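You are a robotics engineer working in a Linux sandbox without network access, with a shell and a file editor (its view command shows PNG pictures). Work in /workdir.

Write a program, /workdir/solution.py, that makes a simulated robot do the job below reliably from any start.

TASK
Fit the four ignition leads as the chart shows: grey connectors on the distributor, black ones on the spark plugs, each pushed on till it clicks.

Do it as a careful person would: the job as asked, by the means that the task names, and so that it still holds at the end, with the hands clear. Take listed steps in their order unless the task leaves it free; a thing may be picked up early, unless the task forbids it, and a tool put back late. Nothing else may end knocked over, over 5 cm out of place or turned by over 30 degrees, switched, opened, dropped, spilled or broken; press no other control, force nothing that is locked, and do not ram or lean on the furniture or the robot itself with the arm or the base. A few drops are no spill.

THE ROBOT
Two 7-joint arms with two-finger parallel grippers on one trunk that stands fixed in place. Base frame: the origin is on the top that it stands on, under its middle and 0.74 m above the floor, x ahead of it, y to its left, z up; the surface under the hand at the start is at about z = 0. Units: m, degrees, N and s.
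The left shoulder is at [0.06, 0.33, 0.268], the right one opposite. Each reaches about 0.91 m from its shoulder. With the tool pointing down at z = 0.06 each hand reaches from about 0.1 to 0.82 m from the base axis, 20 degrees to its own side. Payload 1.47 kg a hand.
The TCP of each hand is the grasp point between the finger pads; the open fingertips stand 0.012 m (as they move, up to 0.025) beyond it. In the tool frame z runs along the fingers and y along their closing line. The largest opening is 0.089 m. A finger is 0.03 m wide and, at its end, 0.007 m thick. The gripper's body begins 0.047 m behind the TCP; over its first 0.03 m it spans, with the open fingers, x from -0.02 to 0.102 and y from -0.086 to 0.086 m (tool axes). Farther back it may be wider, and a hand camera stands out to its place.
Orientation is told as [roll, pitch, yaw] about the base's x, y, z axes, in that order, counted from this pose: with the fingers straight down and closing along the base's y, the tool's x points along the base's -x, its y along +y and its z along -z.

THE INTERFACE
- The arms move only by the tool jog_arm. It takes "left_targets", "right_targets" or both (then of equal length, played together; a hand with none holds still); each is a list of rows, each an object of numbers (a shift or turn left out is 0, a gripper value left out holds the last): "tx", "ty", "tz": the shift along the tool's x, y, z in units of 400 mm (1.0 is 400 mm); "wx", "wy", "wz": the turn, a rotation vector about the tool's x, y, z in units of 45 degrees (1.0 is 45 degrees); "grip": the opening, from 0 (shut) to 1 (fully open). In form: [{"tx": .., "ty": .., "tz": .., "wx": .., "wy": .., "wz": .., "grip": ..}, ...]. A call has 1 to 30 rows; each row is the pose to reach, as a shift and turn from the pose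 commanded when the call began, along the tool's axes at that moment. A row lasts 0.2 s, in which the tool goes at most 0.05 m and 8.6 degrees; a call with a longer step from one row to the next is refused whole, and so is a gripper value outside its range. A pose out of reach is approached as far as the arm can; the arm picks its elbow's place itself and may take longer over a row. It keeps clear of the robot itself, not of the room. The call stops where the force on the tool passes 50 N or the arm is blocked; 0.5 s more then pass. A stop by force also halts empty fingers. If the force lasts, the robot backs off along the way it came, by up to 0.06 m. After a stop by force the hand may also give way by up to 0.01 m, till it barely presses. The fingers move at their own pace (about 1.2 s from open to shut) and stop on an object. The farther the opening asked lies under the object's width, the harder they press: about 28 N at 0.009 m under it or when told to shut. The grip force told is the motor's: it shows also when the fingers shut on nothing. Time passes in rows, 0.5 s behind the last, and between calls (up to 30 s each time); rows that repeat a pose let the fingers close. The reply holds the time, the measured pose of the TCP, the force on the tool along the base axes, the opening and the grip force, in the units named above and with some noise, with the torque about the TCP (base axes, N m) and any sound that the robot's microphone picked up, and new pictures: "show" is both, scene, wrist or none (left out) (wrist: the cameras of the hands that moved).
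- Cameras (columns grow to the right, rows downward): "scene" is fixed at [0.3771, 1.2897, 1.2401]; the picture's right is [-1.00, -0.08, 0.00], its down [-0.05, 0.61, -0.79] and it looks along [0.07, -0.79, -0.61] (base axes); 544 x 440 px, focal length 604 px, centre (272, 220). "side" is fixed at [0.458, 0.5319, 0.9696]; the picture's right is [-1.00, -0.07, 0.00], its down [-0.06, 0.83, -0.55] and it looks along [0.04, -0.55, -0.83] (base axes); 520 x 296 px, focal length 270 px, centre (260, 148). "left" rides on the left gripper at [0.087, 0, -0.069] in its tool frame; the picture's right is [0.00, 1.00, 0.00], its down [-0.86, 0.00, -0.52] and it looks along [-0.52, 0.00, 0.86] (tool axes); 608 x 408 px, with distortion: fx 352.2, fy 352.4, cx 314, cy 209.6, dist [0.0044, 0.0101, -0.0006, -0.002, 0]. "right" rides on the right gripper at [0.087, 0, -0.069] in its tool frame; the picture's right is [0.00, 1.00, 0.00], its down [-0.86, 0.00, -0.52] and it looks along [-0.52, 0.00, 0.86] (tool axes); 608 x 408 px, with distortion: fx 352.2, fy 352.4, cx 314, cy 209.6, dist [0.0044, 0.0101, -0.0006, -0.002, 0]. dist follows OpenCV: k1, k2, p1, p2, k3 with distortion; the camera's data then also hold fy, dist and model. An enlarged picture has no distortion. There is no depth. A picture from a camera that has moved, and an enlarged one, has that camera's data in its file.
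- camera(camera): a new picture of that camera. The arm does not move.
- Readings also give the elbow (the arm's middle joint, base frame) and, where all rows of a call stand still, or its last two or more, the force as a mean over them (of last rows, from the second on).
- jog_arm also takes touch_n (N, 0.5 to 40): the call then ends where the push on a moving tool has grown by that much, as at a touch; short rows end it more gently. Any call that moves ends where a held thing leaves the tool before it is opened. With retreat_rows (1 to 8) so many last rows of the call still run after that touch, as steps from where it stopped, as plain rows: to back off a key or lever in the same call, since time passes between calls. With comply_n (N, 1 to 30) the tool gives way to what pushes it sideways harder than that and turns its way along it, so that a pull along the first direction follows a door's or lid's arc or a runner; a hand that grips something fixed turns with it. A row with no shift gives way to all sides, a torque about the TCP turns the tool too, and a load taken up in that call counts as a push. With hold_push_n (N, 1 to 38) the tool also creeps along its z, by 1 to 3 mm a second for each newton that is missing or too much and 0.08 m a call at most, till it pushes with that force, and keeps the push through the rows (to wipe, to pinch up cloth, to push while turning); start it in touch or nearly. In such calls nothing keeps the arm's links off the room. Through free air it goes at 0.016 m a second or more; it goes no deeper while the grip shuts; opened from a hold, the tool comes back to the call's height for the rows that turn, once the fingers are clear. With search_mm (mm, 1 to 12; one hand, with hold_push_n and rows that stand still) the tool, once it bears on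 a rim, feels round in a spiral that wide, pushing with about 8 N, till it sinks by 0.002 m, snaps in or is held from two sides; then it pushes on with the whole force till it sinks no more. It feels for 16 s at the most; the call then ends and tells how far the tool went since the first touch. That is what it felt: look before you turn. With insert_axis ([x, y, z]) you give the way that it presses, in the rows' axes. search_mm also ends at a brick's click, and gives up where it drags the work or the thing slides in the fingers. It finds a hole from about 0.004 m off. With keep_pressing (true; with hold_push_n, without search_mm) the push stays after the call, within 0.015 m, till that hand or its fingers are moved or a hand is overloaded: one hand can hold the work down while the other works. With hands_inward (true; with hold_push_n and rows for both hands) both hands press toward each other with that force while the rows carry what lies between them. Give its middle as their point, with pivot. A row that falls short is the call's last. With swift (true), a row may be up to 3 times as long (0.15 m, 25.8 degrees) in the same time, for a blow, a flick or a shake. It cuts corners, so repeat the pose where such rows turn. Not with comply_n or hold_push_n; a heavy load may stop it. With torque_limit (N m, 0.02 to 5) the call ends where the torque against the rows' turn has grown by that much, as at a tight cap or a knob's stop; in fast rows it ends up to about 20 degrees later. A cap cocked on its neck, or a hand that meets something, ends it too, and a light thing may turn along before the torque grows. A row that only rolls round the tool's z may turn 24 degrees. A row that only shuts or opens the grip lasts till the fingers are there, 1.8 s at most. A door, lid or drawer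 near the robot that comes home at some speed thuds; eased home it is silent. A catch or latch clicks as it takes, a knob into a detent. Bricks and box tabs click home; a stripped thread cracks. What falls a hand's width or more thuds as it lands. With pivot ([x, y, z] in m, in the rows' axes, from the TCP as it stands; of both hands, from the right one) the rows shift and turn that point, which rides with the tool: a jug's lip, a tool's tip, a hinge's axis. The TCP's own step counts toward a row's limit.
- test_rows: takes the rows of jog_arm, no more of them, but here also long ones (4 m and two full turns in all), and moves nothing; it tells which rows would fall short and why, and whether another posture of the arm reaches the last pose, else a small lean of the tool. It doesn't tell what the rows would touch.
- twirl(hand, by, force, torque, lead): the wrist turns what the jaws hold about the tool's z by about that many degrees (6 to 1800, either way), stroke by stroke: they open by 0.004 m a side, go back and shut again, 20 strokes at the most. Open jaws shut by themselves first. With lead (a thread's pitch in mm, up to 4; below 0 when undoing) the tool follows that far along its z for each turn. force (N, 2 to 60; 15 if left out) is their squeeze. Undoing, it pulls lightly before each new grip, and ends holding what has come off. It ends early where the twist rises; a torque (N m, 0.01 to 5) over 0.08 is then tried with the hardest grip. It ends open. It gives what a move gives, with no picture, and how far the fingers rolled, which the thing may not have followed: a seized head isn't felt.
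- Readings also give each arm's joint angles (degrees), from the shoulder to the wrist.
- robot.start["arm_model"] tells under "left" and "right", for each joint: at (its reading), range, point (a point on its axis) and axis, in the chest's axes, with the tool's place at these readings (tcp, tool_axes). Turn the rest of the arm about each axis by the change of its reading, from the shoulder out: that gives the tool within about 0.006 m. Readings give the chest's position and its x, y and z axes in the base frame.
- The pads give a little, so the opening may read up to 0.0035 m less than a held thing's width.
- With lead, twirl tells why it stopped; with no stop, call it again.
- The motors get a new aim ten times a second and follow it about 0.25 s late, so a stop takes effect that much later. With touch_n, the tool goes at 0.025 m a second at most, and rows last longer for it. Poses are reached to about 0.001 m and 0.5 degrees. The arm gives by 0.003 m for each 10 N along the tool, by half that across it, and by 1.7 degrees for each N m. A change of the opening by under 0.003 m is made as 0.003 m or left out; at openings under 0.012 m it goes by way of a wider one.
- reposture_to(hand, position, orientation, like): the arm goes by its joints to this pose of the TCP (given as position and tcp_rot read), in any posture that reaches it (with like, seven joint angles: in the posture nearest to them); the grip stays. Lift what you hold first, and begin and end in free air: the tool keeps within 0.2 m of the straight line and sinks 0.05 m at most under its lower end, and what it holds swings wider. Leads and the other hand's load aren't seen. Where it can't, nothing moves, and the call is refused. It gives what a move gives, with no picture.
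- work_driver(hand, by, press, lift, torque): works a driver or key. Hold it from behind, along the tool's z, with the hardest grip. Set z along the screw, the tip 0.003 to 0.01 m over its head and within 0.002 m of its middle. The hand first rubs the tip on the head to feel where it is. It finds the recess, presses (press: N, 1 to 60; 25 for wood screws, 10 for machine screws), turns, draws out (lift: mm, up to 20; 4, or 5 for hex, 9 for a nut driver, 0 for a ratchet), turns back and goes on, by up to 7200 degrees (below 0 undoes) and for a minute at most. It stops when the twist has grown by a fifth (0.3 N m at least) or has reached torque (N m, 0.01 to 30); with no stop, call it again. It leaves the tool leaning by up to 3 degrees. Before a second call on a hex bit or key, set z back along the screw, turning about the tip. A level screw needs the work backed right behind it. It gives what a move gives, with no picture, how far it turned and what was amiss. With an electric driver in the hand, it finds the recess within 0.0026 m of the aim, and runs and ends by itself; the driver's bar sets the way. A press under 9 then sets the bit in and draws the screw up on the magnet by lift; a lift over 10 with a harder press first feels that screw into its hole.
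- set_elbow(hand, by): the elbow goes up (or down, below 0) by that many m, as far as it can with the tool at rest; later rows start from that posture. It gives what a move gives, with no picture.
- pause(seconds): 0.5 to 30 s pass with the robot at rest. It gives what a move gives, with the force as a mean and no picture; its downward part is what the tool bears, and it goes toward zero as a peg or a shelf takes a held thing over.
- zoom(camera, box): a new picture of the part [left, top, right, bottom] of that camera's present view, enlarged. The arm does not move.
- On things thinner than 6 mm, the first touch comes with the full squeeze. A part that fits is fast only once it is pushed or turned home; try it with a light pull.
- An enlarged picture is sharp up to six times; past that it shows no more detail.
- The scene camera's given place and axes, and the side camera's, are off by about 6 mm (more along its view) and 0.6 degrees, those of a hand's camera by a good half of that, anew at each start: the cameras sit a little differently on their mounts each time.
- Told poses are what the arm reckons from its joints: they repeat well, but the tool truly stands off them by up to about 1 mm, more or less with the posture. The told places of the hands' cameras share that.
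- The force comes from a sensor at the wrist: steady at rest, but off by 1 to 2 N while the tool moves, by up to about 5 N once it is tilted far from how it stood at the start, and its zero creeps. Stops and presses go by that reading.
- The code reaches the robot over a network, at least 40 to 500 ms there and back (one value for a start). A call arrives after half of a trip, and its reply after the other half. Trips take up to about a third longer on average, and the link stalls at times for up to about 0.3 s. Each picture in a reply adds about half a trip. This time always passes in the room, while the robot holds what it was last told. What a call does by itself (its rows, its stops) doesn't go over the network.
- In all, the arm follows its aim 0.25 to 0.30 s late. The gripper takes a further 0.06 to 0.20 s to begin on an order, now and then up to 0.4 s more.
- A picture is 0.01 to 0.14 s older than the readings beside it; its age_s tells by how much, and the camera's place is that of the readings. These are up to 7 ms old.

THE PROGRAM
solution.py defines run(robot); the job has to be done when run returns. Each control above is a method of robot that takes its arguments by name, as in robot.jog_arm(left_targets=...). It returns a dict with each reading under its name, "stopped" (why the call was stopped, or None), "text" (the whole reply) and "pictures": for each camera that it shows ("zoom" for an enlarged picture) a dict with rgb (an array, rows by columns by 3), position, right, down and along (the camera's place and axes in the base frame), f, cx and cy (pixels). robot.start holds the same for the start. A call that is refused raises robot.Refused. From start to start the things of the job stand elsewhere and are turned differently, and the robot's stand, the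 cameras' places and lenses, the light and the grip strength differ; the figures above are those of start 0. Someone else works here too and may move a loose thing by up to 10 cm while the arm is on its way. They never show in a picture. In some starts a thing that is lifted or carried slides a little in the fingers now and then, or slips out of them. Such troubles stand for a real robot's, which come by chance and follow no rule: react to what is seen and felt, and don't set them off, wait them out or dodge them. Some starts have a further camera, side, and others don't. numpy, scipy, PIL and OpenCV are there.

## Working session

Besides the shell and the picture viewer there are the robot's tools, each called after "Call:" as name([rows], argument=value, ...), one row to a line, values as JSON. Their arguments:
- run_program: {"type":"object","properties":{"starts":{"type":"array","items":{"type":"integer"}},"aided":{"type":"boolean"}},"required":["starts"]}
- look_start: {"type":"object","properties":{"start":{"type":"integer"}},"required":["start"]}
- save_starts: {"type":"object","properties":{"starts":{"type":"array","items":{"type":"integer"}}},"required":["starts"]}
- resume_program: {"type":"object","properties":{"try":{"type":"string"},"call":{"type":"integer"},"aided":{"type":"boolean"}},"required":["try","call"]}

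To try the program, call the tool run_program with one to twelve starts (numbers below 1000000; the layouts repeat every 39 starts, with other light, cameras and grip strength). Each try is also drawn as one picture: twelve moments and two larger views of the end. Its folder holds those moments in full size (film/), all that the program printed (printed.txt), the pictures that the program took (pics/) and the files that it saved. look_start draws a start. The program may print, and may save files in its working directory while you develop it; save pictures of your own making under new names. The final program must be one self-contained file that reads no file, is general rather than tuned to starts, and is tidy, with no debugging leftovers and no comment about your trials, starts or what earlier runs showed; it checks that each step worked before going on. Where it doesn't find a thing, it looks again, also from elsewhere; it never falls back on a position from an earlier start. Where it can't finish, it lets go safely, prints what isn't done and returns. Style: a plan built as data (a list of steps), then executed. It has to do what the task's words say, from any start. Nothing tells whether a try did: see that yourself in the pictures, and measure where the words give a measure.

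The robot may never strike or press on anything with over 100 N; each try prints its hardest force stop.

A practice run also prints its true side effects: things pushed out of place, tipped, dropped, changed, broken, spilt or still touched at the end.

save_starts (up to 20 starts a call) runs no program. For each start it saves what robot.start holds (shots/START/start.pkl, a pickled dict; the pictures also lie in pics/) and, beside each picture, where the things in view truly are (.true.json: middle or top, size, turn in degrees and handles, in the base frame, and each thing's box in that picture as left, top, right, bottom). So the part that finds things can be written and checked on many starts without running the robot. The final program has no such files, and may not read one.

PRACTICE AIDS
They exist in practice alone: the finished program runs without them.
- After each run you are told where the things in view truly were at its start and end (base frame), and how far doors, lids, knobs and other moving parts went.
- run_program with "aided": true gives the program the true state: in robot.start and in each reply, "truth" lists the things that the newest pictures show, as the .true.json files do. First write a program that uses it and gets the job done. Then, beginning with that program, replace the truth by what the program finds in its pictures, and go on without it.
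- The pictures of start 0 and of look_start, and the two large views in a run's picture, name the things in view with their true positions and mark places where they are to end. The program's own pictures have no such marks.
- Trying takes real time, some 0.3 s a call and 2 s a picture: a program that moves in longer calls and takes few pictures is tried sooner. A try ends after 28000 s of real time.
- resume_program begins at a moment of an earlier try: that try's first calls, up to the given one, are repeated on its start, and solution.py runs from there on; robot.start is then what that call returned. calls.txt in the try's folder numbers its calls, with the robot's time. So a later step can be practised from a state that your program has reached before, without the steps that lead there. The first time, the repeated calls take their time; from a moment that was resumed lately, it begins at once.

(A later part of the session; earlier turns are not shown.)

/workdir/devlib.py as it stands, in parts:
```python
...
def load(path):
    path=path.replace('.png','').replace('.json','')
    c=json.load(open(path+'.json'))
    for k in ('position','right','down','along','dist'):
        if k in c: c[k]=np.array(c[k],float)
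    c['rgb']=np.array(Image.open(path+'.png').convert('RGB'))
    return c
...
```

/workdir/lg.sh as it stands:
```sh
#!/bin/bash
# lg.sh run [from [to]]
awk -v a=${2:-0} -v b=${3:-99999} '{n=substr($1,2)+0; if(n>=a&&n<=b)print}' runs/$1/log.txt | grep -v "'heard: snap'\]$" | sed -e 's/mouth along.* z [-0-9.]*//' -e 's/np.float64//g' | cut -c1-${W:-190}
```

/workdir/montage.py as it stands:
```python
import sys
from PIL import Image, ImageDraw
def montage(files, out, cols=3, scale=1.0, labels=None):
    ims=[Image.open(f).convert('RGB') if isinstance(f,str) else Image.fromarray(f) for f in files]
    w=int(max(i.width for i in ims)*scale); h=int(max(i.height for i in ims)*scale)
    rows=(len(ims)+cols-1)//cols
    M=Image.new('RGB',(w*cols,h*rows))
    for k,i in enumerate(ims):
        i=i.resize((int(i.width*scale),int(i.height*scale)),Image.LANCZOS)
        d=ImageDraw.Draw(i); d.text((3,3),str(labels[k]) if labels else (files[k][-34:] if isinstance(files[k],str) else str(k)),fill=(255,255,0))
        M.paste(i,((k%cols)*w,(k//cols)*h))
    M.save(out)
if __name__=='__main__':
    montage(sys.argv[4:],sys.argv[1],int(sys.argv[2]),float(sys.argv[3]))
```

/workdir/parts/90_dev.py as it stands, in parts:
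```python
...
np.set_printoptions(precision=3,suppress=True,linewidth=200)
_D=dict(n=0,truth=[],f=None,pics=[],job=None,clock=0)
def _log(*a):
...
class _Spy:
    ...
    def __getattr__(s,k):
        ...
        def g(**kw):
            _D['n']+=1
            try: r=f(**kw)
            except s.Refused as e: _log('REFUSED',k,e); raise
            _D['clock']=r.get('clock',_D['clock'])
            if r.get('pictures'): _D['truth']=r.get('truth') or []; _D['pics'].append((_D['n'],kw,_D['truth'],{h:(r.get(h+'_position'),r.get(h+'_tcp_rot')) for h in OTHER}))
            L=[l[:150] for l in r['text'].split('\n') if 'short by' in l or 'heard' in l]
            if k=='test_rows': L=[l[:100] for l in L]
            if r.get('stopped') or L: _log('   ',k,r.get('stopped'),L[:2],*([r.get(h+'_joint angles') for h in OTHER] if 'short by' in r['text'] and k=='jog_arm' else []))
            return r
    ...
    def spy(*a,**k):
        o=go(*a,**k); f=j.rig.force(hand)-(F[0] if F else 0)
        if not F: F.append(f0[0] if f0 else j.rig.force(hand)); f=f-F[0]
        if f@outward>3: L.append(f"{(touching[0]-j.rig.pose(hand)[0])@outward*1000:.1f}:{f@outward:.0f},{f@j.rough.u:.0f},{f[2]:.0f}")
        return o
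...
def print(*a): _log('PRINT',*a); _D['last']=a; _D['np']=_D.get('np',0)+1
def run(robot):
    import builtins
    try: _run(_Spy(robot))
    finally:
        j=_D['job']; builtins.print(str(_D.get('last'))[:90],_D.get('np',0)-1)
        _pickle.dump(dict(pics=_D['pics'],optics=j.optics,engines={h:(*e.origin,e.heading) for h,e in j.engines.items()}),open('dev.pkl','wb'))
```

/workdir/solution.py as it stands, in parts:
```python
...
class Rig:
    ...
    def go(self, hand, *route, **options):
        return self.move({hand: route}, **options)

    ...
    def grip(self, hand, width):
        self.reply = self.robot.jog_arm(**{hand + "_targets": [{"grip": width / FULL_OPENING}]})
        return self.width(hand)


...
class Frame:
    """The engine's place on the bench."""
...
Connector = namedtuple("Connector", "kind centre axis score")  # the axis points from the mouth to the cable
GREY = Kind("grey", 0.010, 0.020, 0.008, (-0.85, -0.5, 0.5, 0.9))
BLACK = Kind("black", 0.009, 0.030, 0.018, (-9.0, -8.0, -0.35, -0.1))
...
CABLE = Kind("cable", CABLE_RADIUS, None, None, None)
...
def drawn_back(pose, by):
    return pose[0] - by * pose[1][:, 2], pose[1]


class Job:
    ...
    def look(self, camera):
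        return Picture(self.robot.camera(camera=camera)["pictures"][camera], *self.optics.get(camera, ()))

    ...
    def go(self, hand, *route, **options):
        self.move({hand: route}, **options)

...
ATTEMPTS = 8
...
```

```bash
cd /workdir && grep PUSH runs/019_start53/log.txt | awk '{printf "%s %s %s %s n=%d: ",$1,$2,$4,$5,NF-5; for(i=NF-7;i<=NF;i++) if(i>5) printf "%s ",$i; print ""}'; echo; for r in 019_start43 019_start57 019_start65 019_start39; do grep "PUSH.*True" runs/$r/log.txt | awk '{printf "%s %s %s %s n=%d: ",$1,$2,$4,$5,NF-5; for(i=NF-3;i<=NF;i++) if(i>5) printf "%s ",$i; print ""}'; done; ./lg.sh 019_start43 700 790 | grep -v "let go" | cut -c1-150; cat xlib.py | head -80
```

```text
[76 140s] right True n=6: 4.6:5,-1,-1 7.2:4,-2,-1 8.5:8,-2,-2 9.6:11,-1,-4 12.0:12,-1,-2 13.5:12,-1,-1 
[104 184s] left True n=12: 20.3:7,-1,-1 20.9:10,1,-1 21.6:14,0,-1 22.0:17,-0,-1 22.1:20,1,0 22.7:23,-0,-1 23.1:24,1,-1 27.6:22,-1,-1 
[183 321s] right True n=6: 3.9:5,-1,0 4.9:11,-2,-5 8.8:8,-2,-2 9.7:12,-2,-2 10.4:15,-1,-4 13.8:12,-0,-1 
[213 368s] left True n=13: 20.8:16,1,-0 21.1:18,-0,-1 21.3:20,1,-0 21.5:21,0,-0 21.8:23,1,1 22.3:26,-1,-2 22.7:28,0,-0 27.6:24,-0,-1 
[278 492s] right True n=8: 2.9:7,-3,-3 7.2:5,-2,-1 8.2:10,-3,-3 8.9:14,-2,-3 9.3:17,-2,-5 10.0:20,-1,-4 10.4:22,-1,-3 13.5:20,-1,-2 
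[309 542s] left True n=14: 20.7:14,-1,-0 21.1:17,1,0 21.3:18,1,1 21.5:20,1,1 21.7:21,-2,-2 22.0:24,2,0 22.2:25,2,1 27.3:22,0,0 
[417 735s] right False n=4: -0.5:7,-1,-1 -0.1:14,-0,-3 0.6:17,-0,-2 1.3:20,0,-0 
[438 763s] right True n=13: 8.3:25,-1,-4 8.5:28,-2,-5 8.6:33,-2,-6 9.2:35,-1,-5 10.5:36,-1,-4 11.7:39,-1,-5 13.1:38,-0,-3 15.4:37,0,-3 
[477 827s] left False n=20: 20.3:20,-1,0 20.5:22,-0,0 20.9:24,0,0 21.0:25,-1,-0 21.2:27,-1,-0 21.7:29,1,0 21.8:30,0,0 21.9:32,-2,-0 
[507 870s] left False n=19: 21.5:20,-0,1 21.7:23,-1,0 21.9:24,-3,0 21.9:26,-0,1 21.9:27,0,1 22.0:29,0,1 22.2:32,0,1 22.5:33,-1,-1 
[524 894s] left False n=10: 8.0:7,2,-1 8.1:10,-0,-2 8.1:13,-1,-1 8.0:14,0,-1 8.0:16,1,-0 8.1:18,0,-1 8.1:19,0,-1 7.9:22,1,-0 
[554 937s] left False n=20: 21.2:21,1,1 21.4:22,-1,0 21.5:24,-1,0 21.5:26,-1,0 22.1:27,-0,1 22.2:28,0,1 22.3:30,-2,-1 22.4:32,3,1 
[571 960s] left False n=9: 8.3:6,0,-0 8.3:9,-0,-0 8.3:11,-1,-1 8.3:14,1,1 8.3:16,-1,-1 8.3:18,1,0 8.3:20,-1,-0 8.3:21,0,-0 
[601 1003s] left False n=19: 21.3:20,-2,0 21.3:22,-0,1 21.9:23,-1,1 21.9:25,2,1 22.0:26,2,0 22.1:27,-3,-1 22.1:30,-0,-0 22.3:31,0,1 
[624 1036s] left False n=15: 1.2:19,-0,-0 1.2:21,1,0 1.3:23,-0,-0 1.2:25,1,-0 1.3:26,1,0 1.2:29,0,-0 1.3:30,1,1 1.4:33,0,-0 
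[656 1080s] left True n=23: 22.5:22,-1,0 22.7:24,1,0 22.9:25,1,0 23.0:27,1,0 23.4:28,-2,-0 23.5:30,-0,-0 23.7:31,-0,-0 28.3:30,-1,-1 

[81 124s] right True n=9: 9.2:18,0,-4 9.6:18,-1,-1 9.8:22,0,-4 13.4:19,0,0 
[389 563s] right True n=8: 9.1:16,0,-4 9.5:18,0,-4 10.2:21,-1,-6 13.6:17,-2,1 
[417 602s] left True n=13: 21.7:18,-1,-2 22.0:22,-3,-2 22.0:22,-1,-2 27.0:19,0,0 
[501 737s] right True n=9: 7.5:17,-0,-4 7.7:20,1,-3 8.1:22,1,-4 12.0:19,-0,-1 
[530 777s] left True n=13: 23.3:18,-4,-2 23.5:21,-4,-2 23.8:22,-3,-2 28.6:19,-1,-1 
[591 880s] right True n=6: 8.2:7,-1,-1 9.2:11,1,-4 11.6:12,1,-2 13.4:15,-0,-3 
[624 924s] left True n=15: 22.2:20,-3,-0 22.3:21,-2,-0 22.5:21,-1,-1 27.5:19,1,0 
[687 1033s] right True n=8: 9.0:16,1,-5 9.3:19,0,-4 10.1:22,-2,-5 13.3:18,0,-1 
[786 1156s] left True n=20: 23.7:32,-4,-2 24.7:34,-5,-2 25.9:34,-2,-1 26.7:34,-1,-1 
[84 132s] right True n=6: 8.0:8,-2,-2 9.0:12,-2,-3 9.7:15,-2,-4 12.8:12,-0,-0 
[112 171s] left True n=11: 20.8:18,1,0 21.0:21,1,-1 21.2:23,2,0 26.3:19,-1,-1 
[233 371s] right True n=8: 7.1:15,-1,-4 7.6:19,-1,-3 8.1:21,-1,-3 11.8:16,-0,-0 
[265 416s] left True n=15: 20.9:23,2,0 21.1:25,1,0 21.4:28,-0,-0 26.5:24,-1,-0 
[341 542s] right True n=9: 9.8:17,-2,-3 10.0:20,-2,-3 10.6:24,-2,-3 14.0:20,-0,-2 
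[374 588s] left True n=16: 21.7:22,2,2 21.8:23,-1,-0 22.3:26,-0,-0 27.1:23,0,-0 
[459 730s] right True n=7: 7.9:14,-2,-3 8.3:17,-1,-3 9.1:21,-2,-5 12.4:17,-0,-1 
[516 803s] left True n=17: 23.6:22,-6,-2 24.3:23,-2,-0 24.6:25,3,4 27.7:24,6,1 
[159 243s] right True n=11: 9.7:26,-2,-4 10.7:29,-3,-4 11.9:30,-2,-5 13.7:29,-2,-3 
[188 283s] left True n=11: 21.7:18,-1,-2 22.4:21,0,0 22.6:23,-0,-0 27.3:21,-1,-0 
[251 390s] right True n=8: 8.3:16,-2,-3 8.9:20,-1,-5 9.2:22,-2,-4 13.1:19,-1,-2 
[284 434s] left True n=16: 21.7:25,2,1 22.0:26,-3,-2 22.2:28,1,1 27.6:25,-2,-2 
[365 566s] right True n=6: 6.7:6,-2,-1 8.1:9,-1,-2 9.3:13,-2,-2 12.0:13,-2,-2 
[399 611s] left True n=17: 21.7:25,-2,-1 21.9:26,1,0 21.9:27,0,-1 26.7:25,1,1 
[132 219s] right True n=7: 9.4:11,-1,-4 11.0:15,-2,-5 11.6:17,-2,-4 14.0:15,0,-1 
[160 256s] left True n=11: 21.1:21,1,0 21.3:22,-0,-1 21.6:24,1,-1 26.4:21,-1,-1 
[243 390s] right True n=6: 6.2:6,-0,-0 7.4:10,-1,-2 10.1:12,-1,-2 11.7:14,-1,-2 
[277 434s] left True n=14: 21.7:21,2,1 22.0:22,0,-0 22.4:25,-2,-1 26.9:22,0,-1 
[725 1084s]     jog_arm stopped in row 3 (left hand): the arm was blocked (hand on something outside); the commanded pose is now the measured one []
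[726 1086s] PUSH left False 7.5:3,-1,2 10.0:3,-1,2 12.6:4,-1,2 13.3:6,-1,2 14.0:9,-2,1 14.4:13,-6,-0 14.6:13,-3,0 14.9:14,-4,-0 20.1:11,-2,0 20.5:14,-
[729 1088s] inhand moved 1.7 left hold [-2.26  -0.    10.064] pitch 7.6 w 0.0184 black 0.45 at [ 0.003 -0.118  0.15 ] err 1.5mm 1.1deg 
[755 1120s]     jog_arm stopped in row 3 (left hand): the arm was blocked (hand on something outside); the commanded pose is now the measured one []
[756 1121s] PUSH left False 9.0:4,-2,0 9.8:5,-2,0 10.2:9,-4,0 10.5:12,-6,-1 14.3:11,-4,0 14.5:13,-4,0 14.8:14,-2,-0 19.9:11,-1,1 20.3:14,-2,-0 20.4:16
[759 1124s] inhand moved 2.0 left hold [-2.988  0.     9.211] pitch 5.8 w 0.0184 black 0.48 at [ 0.002 -0.118  0.151] err 2.4mm 4.0deg 
[786 1156s] PUSH left True 13.7:4,-0,-1 14.7:8,-3,-2 15.3:10,-3,-1 21.3:7,-1,-1 21.4:10,-3,-2 21.5:12,-1,-2 21.7:15,-3,-1 21.9:16,-2,-1 22.3:18,-2,-2 
import numpy as np, time
from scipy.spatial.transform import Rotation as Rot
np.set_printoptions(precision=4,suppress=True,linewidth=160)
R0=np.diag([-1.,1,-1])
def rpy(v): return Rot.from_euler('xyz',v,degrees=True).as_matrix()@R0
def toolR(head,tilt=0,roll=0):
    # tool x along heading (deg); tilt>0 : fingers lean toward -x_tool (hand body moves outward)
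    return Rot.from_euler('z',head+180,degrees=True).as_matrix()@R0@Rot.from_euler('y',-tilt,degrees=True).as_matrix()@Rot.from_euler('x',roll,degrees=True).as_matrix()
def hd(a): return np.array([np.cos(np.radians(a)),np.sin(np.radians(a)),0])
Z=np.array([0,0,1.])
class X:
    def __init__(s,robot):
        s.r=robot; s.last=robot.start; s.cmd={h:s.pose(h) for h in('left','right')}
    def pose(s,h): return np.array(s.last[h+'_position']),rpy(s.last[h+'_tcp_rot'])
    def rows(s,h,poses,grip=None):
        p0,Ra=s.cmd[h]; out=[]
        for p,R in poses:
            t=Ra.T@(p-p0)/0.4; w=Rot.from_matrix(Ra.T@R).as_rotvec(degrees=True)/45
            d=dict(zip(('tx','ty','tz','wx','wy','wz'),map(float,[*t,*w])))
            if grip is not None: d['grip']=float(grip)
            out.append(d)
        return out
    def go(s,h,p=None,R=None,grip=None,step=0.04,turn=8,spin=None,hold=1,quiet=False,**kw):
        p0,Ra=s.cmd[h]
        p=p0 if p is None else np.array(p,float); R=Ra if R is None else R
        rv=Rot.from_matrix(R@Ra.T).as_rotvec(degrees=True)
        if spin is not None and rv[2]*spin<0 and np.linalg.norm(rv)>30: rv=rv*(1-360/np.linalg.norm(rv))
        n=max(1,int(np.ceil(max(np.linalg.norm(p-p0)/step,np.linalg.norm(rv)/turn))))
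        poses=[(p0+(p-p0)*k/n,Rot.from_rotvec(rv*k/n,degrees=True).as_matrix()@Ra) for k in range(1,n+1)]+[(p,R)]*hold
        while poses:
            m=20 if np.linalg.norm(rv)>160 else 30
            part,poses=poses[:m],poses[m:]
            k=dict(kw)
            if poses: k.pop('show',None)
            s.last=s.r.jog_arm(**{h+'_targets':s.rows(h,part,grip)},**k)
            s.cmd[h]=part[-1]
            if s.last['stopped'] or 'short by' in s.last['text']: s.cmd[h]=s.pose(h)
            if s.last['stopped']: break
        if not quiet or 'short by' in s.last['text'] or (s.last['stopped'] and 'touch_n' not in kw): s.say(h)
        return s.last
    def say(s,h):
        l=s.last
        print(f"t={l['clock']:.1f} {h} p={l[h+'_position']} r={l[h+'_tcp_rot']} F={l[h+'_wrist_force']} T={l[h+'_wrist_torque']} w={l[h+'_gripper_width']} g={l[h+'_grip_force']} q={l[h+'_joint angles']} stop={str(l['stopped'])[:60]}")
        extra=[x for x in l['text'].split('\n') if not x.startswith(('clock','left_','right_','chest','pictures')) and 'joints allow' not in x and x!=l['stopped']]
        if extra: print('    ',extra)
    def grip(s,h,width,**kw):
        s.last=s.r.jog_arm(**{h+'_targets':[{'grip':float(width/0.089)}]},**kw); print('  w',s.last[h+'_gripper_width']); return s.last
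    def zoomat(s,cam,P,half,pic=None):
        c=pic or s.r.start['pictures'][cam]
        d=np.array(P)-c['position']; z=d@c['along']
        u=c['cx']+c['f']*(d@c['right'])/z; v=c['cy']+c['f']*(d@c['down'])/z; r=half*c['f']/z
        H,W=c['rgb'].shape[:2]
        box=[max(0,u-r*W/H),max(0,v-r),min(W,u+r*W/H),min(H,v+r)]
        return s.r.zoom(camera=cam,box=[int(round(b)) for b in box])

    def push(s,h,axis,force=36,search=4,**kw):
        R=s.cmd[h][1]; p0=s.pose(h)[0]
        s.last=s.r.jog_arm(**{h+'_targets':[{'tx':0.0}]*10},hold_push_n=force,search_mm=search,insert_axis=[float(v) for v in R.T@axis],**kw)
        s.cmd[h]=(s.pose(h)[0],R); s.say(h); print('   pushed',(s.pose(h)[0]-p0)@axis)
        return s.last
    def conns(s,kind):
        return [t for t in s.last.get('truth',[]) if kind in t['name'] and 'conn' in t['name']]
class Eng:
    def __init__(s,O,head):
        s.O=np.array([*O,0.]); s.head=head; s.n=hd(head); s.u=hd(head+90)
    def __call__(s,n,u,z): return s.O+n*s.n+u*s.u+z*Z
    def inv(s,p): d=np.array(p)-s.O; return np.array([d@s.n,d@s.u,d[2]])
TOW={1:(0,0,.103),3:(0,.028,.075),4:(0,0,.047),2:(0,-.028,.075)}
PLUG={1:(-.039,-.117,.151),2:(-.039,-.039,.151),3:(-.039,.039,.151),4:(-.039,.117,.151)}
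def report(x,E):
    for t in x.last.get('truth',[]):
        if 'conn' in t['name']:
            d=E.inv(t['centre'])
            if abs(d[1])<0.3 and d[0]>-0.06: print('      ',t['name'],d,t['yaw']-90-round(E.head),t['tilt'])
class Exp:
    def __init__(s,robot,E,h='right'):
        s.x=X(robot); s.E=E; s.h=h
    def pick(s,c,head,tilt=20,roll=0,along=-0.004,pitch=0):
        x,h=s.x,s.h
        A=toolR(head,-pitch)
```

```bash
cd /workdir
python - <<'EOF'
s=open('parts/90_dev.py').read()
s=s.replace("""            _D['n']+=1
""","""            if _D['job']: _D['snaps'][_D['n']]=_snap(_D['job'])
            _D['n']+=1
""")
s=s.replace("job=None,clock=0)","""job=None,clock=0,snaps={})
def _snap(j): return dict(holds={h:(c.kind.name,c.centre,c.axis) for h,c in j.holds.items()},fitted=[(k.name,n) for k,n in j.fitted],aim=dict(j.rig.aim))""")
s=s.replace("dict(pics=_D['pics'],","dict(snaps=_D['snaps'],arm=robot.start.get('arm_model'),pics=_D['pics'],")
s+='''
def _restore(robot,S):
    K={k.name:k for k in (GREY,BLACK,CABLE)}; spy=_Spy(robot); spy.start=dict(robot.start,arm_model=S['arm']); _D['n']=S['n']
    if 'left_position' not in spy.start: spy.start.update(robot.pause(seconds=.5)); _D['n']+=1
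    j=Job(spy); j.optics=S['optics']; j.engines={h:Frame(*v) for h,v in S['engines'].items()}; j.rough=j.engines['right']
    if S.get('snap'):
        j.holds={h:Connector(K[k],c,a,1) for h,(k,c,a) in S['snap']['holds'].items()}; j.fitted={(K[k],n) for k,n in S['snap']['fitted']}; j.rig.aim=S['snap']['aim']
    return j
def _steps(j,plan):
    for name,action,arguments in plan:
        for j.attempt in range(ATTEMPTS):
            try: action(j,*arguments); break
            except (Trouble,j.robot.Refused) as t: print(name,t)
        else: return print('Not done',name)
    print('done')
'''
open('parts/90_dev.py','w').write(s)
EOF
cat > res.py <<'EOF'
import sys,pickle,glob,base64,os
run,n,script=sys.argv[1],int(sys.argv[2]),sys.argv[3]
D=pickle.load(open(f'runs/{run}/dev.pkl','rb'))
S=dict(n=n,optics=D['optics'],engines=D['engines'],snap=D.get('snaps',{}).get(n),arm=D.get('arm') or pickle.load(open('shots/0/start.pkl','rb'))['arm_model'])
src=''.join(open(f).read() for f in sorted(glob.glob('parts/*.py')))+open(script).read()+f'''
_entry=run
def _run(robot):
    import base64
    exp(_restore(robot.r,_pickle.loads(base64.b64decode({base64.b64encode(pickle.dumps(S))!r}))))
'''
open('solution.py','w').write(src); compile(src,'s','exec')
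EOF
cat > x1.py <<'EOF'
def exp(j):
    j.look('left'); j.rig.grip('left',.028); j.look('left'); j.robot.pause(seconds=1); j.look('left')
    j.rig.go('left',drawn_back(j.rig.aim['left'],.045),step=.01,touch_n=6); j.look('left'); j.look('scene')
    j.rig.grip('left',.089); j.look('left');  j.robot.pause(seconds=1); j.look('left'); j.look('scene')
EOF
python res.py 019_start57 153 x1.py; sed -n 150,158p runs/019_start57/calls.txt
```

```text
150 236.9 s camera
151 238.6 s jog_arm
152 240.3 s jog_arm
153 244.9 s jog_arm
154 245.0 s camera
155 245.2 s camera
156 246.8 s jog_arm
157 249.2 s jog_arm
158 251.8 s reposture_to
```

Call:
resume_program(try="019_start57", call=153, aided=true)

```text
start 57: the program ran to its end; ended at 255 s after 13 calls; force stops 0; side effects: ign lead cap is still touched; picture: runs/020_start57/film.png
truly, at the start (base frame, m): red ignition lead middle [0.632, -0.482, 0.005]; short grey connector middle [0.549, -0.545, 0.01], turned 111.0 degrees; long black connector middle [0.519, -0.496, 0.009], turned 112.0 degrees; red ignition lead middle [0.706, -0.212, 0.005]; short grey connector middle [0.689, -0.315, 0.01], turned 155.0 degrees; long black connector middle [0.634, -0.301, 0.009], turned 155.0 degrees; red ignition lead middle [0.444, 0.062, 0.005]; short grey connector middle [0.39, -0.027, 0.01], turned 133.0 degrees; long black connector middle [0.344, 0.007, 0.009], turned 133.0 degrees; red ignition lead middle [0.227, 0.003, 0.005]; long black connector middle [0.141, -0.073, 0.009], turned 146.0 degrees
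truly, at the end (base frame, m): red ignition lead middle [0.632, -0.482, 0.005]; short grey connector middle [0.549, -0.545, 0.01], turned 111.0 degrees; long black connector middle [0.519, -0.496, 0.009], turned 112.0 degrees; red ignition lead middle [0.706, -0.212, 0.005]; short grey connector middle [0.689, -0.315, 0.01], turned 155.0 degrees; long black connector middle [0.634, -0.301, 0.009], turned 155.0 degrees; red ignition lead middle [0.514, -0.021, 0.096]; short grey connector middle [0.51, -0.126, 0.047], turned 136.0 degrees; long black connector middle [0.395, -0.072, 0.15], turned 134.0 degrees; red ignition lead middle [0.507, 0.014, 0.267]; short grey connector middle [0.412, -0.054, 0.318], turned 112.0 degrees; long black connector middle [0.458, 0.016, 0.124], turned 56.0 degrees
None -1
```

```bash
cd /workdir && ls runs | tail -2 && ls runs/020_start57/pics/*.png && python montage.py v/a.png 4 0.75 $(ls runs/020_start57/pics/*.png | grep -v /000_)
```

```text
019_start71
020_start57
runs/020_start57/pics/185_left.png
runs/020_start57/pics/187_left.png
runs/020_start57/pics/189_left.png
runs/020_start57/pics/192_left.png
runs/020_start57/pics/193_scene.png
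runs/020_start57/pics/195_left.png
runs/020_start57/pics/197_left.png
runs/020_start57/pics/198_scene.png
```

```bash
cd /workdir && ls && wc -l parts/*.py
```

```text
adj.pkl
build.sh
cal.pkl
coarse.pkl
coarse.py
dev.py
devlib.py
e1.py
e10.py
e2.py
e3.py
e4.py
e5.py
e6.py
e7.py
e8.py
e9.py
e9_full.py
eng_tab.py
engines.json
kin.py
last.sh
lg.sh
mk.sh
montage.py
parts
parts_018
pics
pr.sh
r1.py
reach.py
reach2.py
res.py
runs
sh.sh
shots
solution.py
start0
t1.py
t10.py
t11.py
t12.py
t13.py
t14.py
t2.py
t3.py
t4.py
t5.py
t6.py
t6b.py
t7.py
t8.py
t9.py
topview.py
v
x1.py
xlib.py
  141 parts/10_base.py
   65 parts/20_picture.py
  178 parts/30_engine.py
  198 parts/40_connector.py
  538 parts/50_job.py
   95 parts/90_dev.py
 1215 total
```

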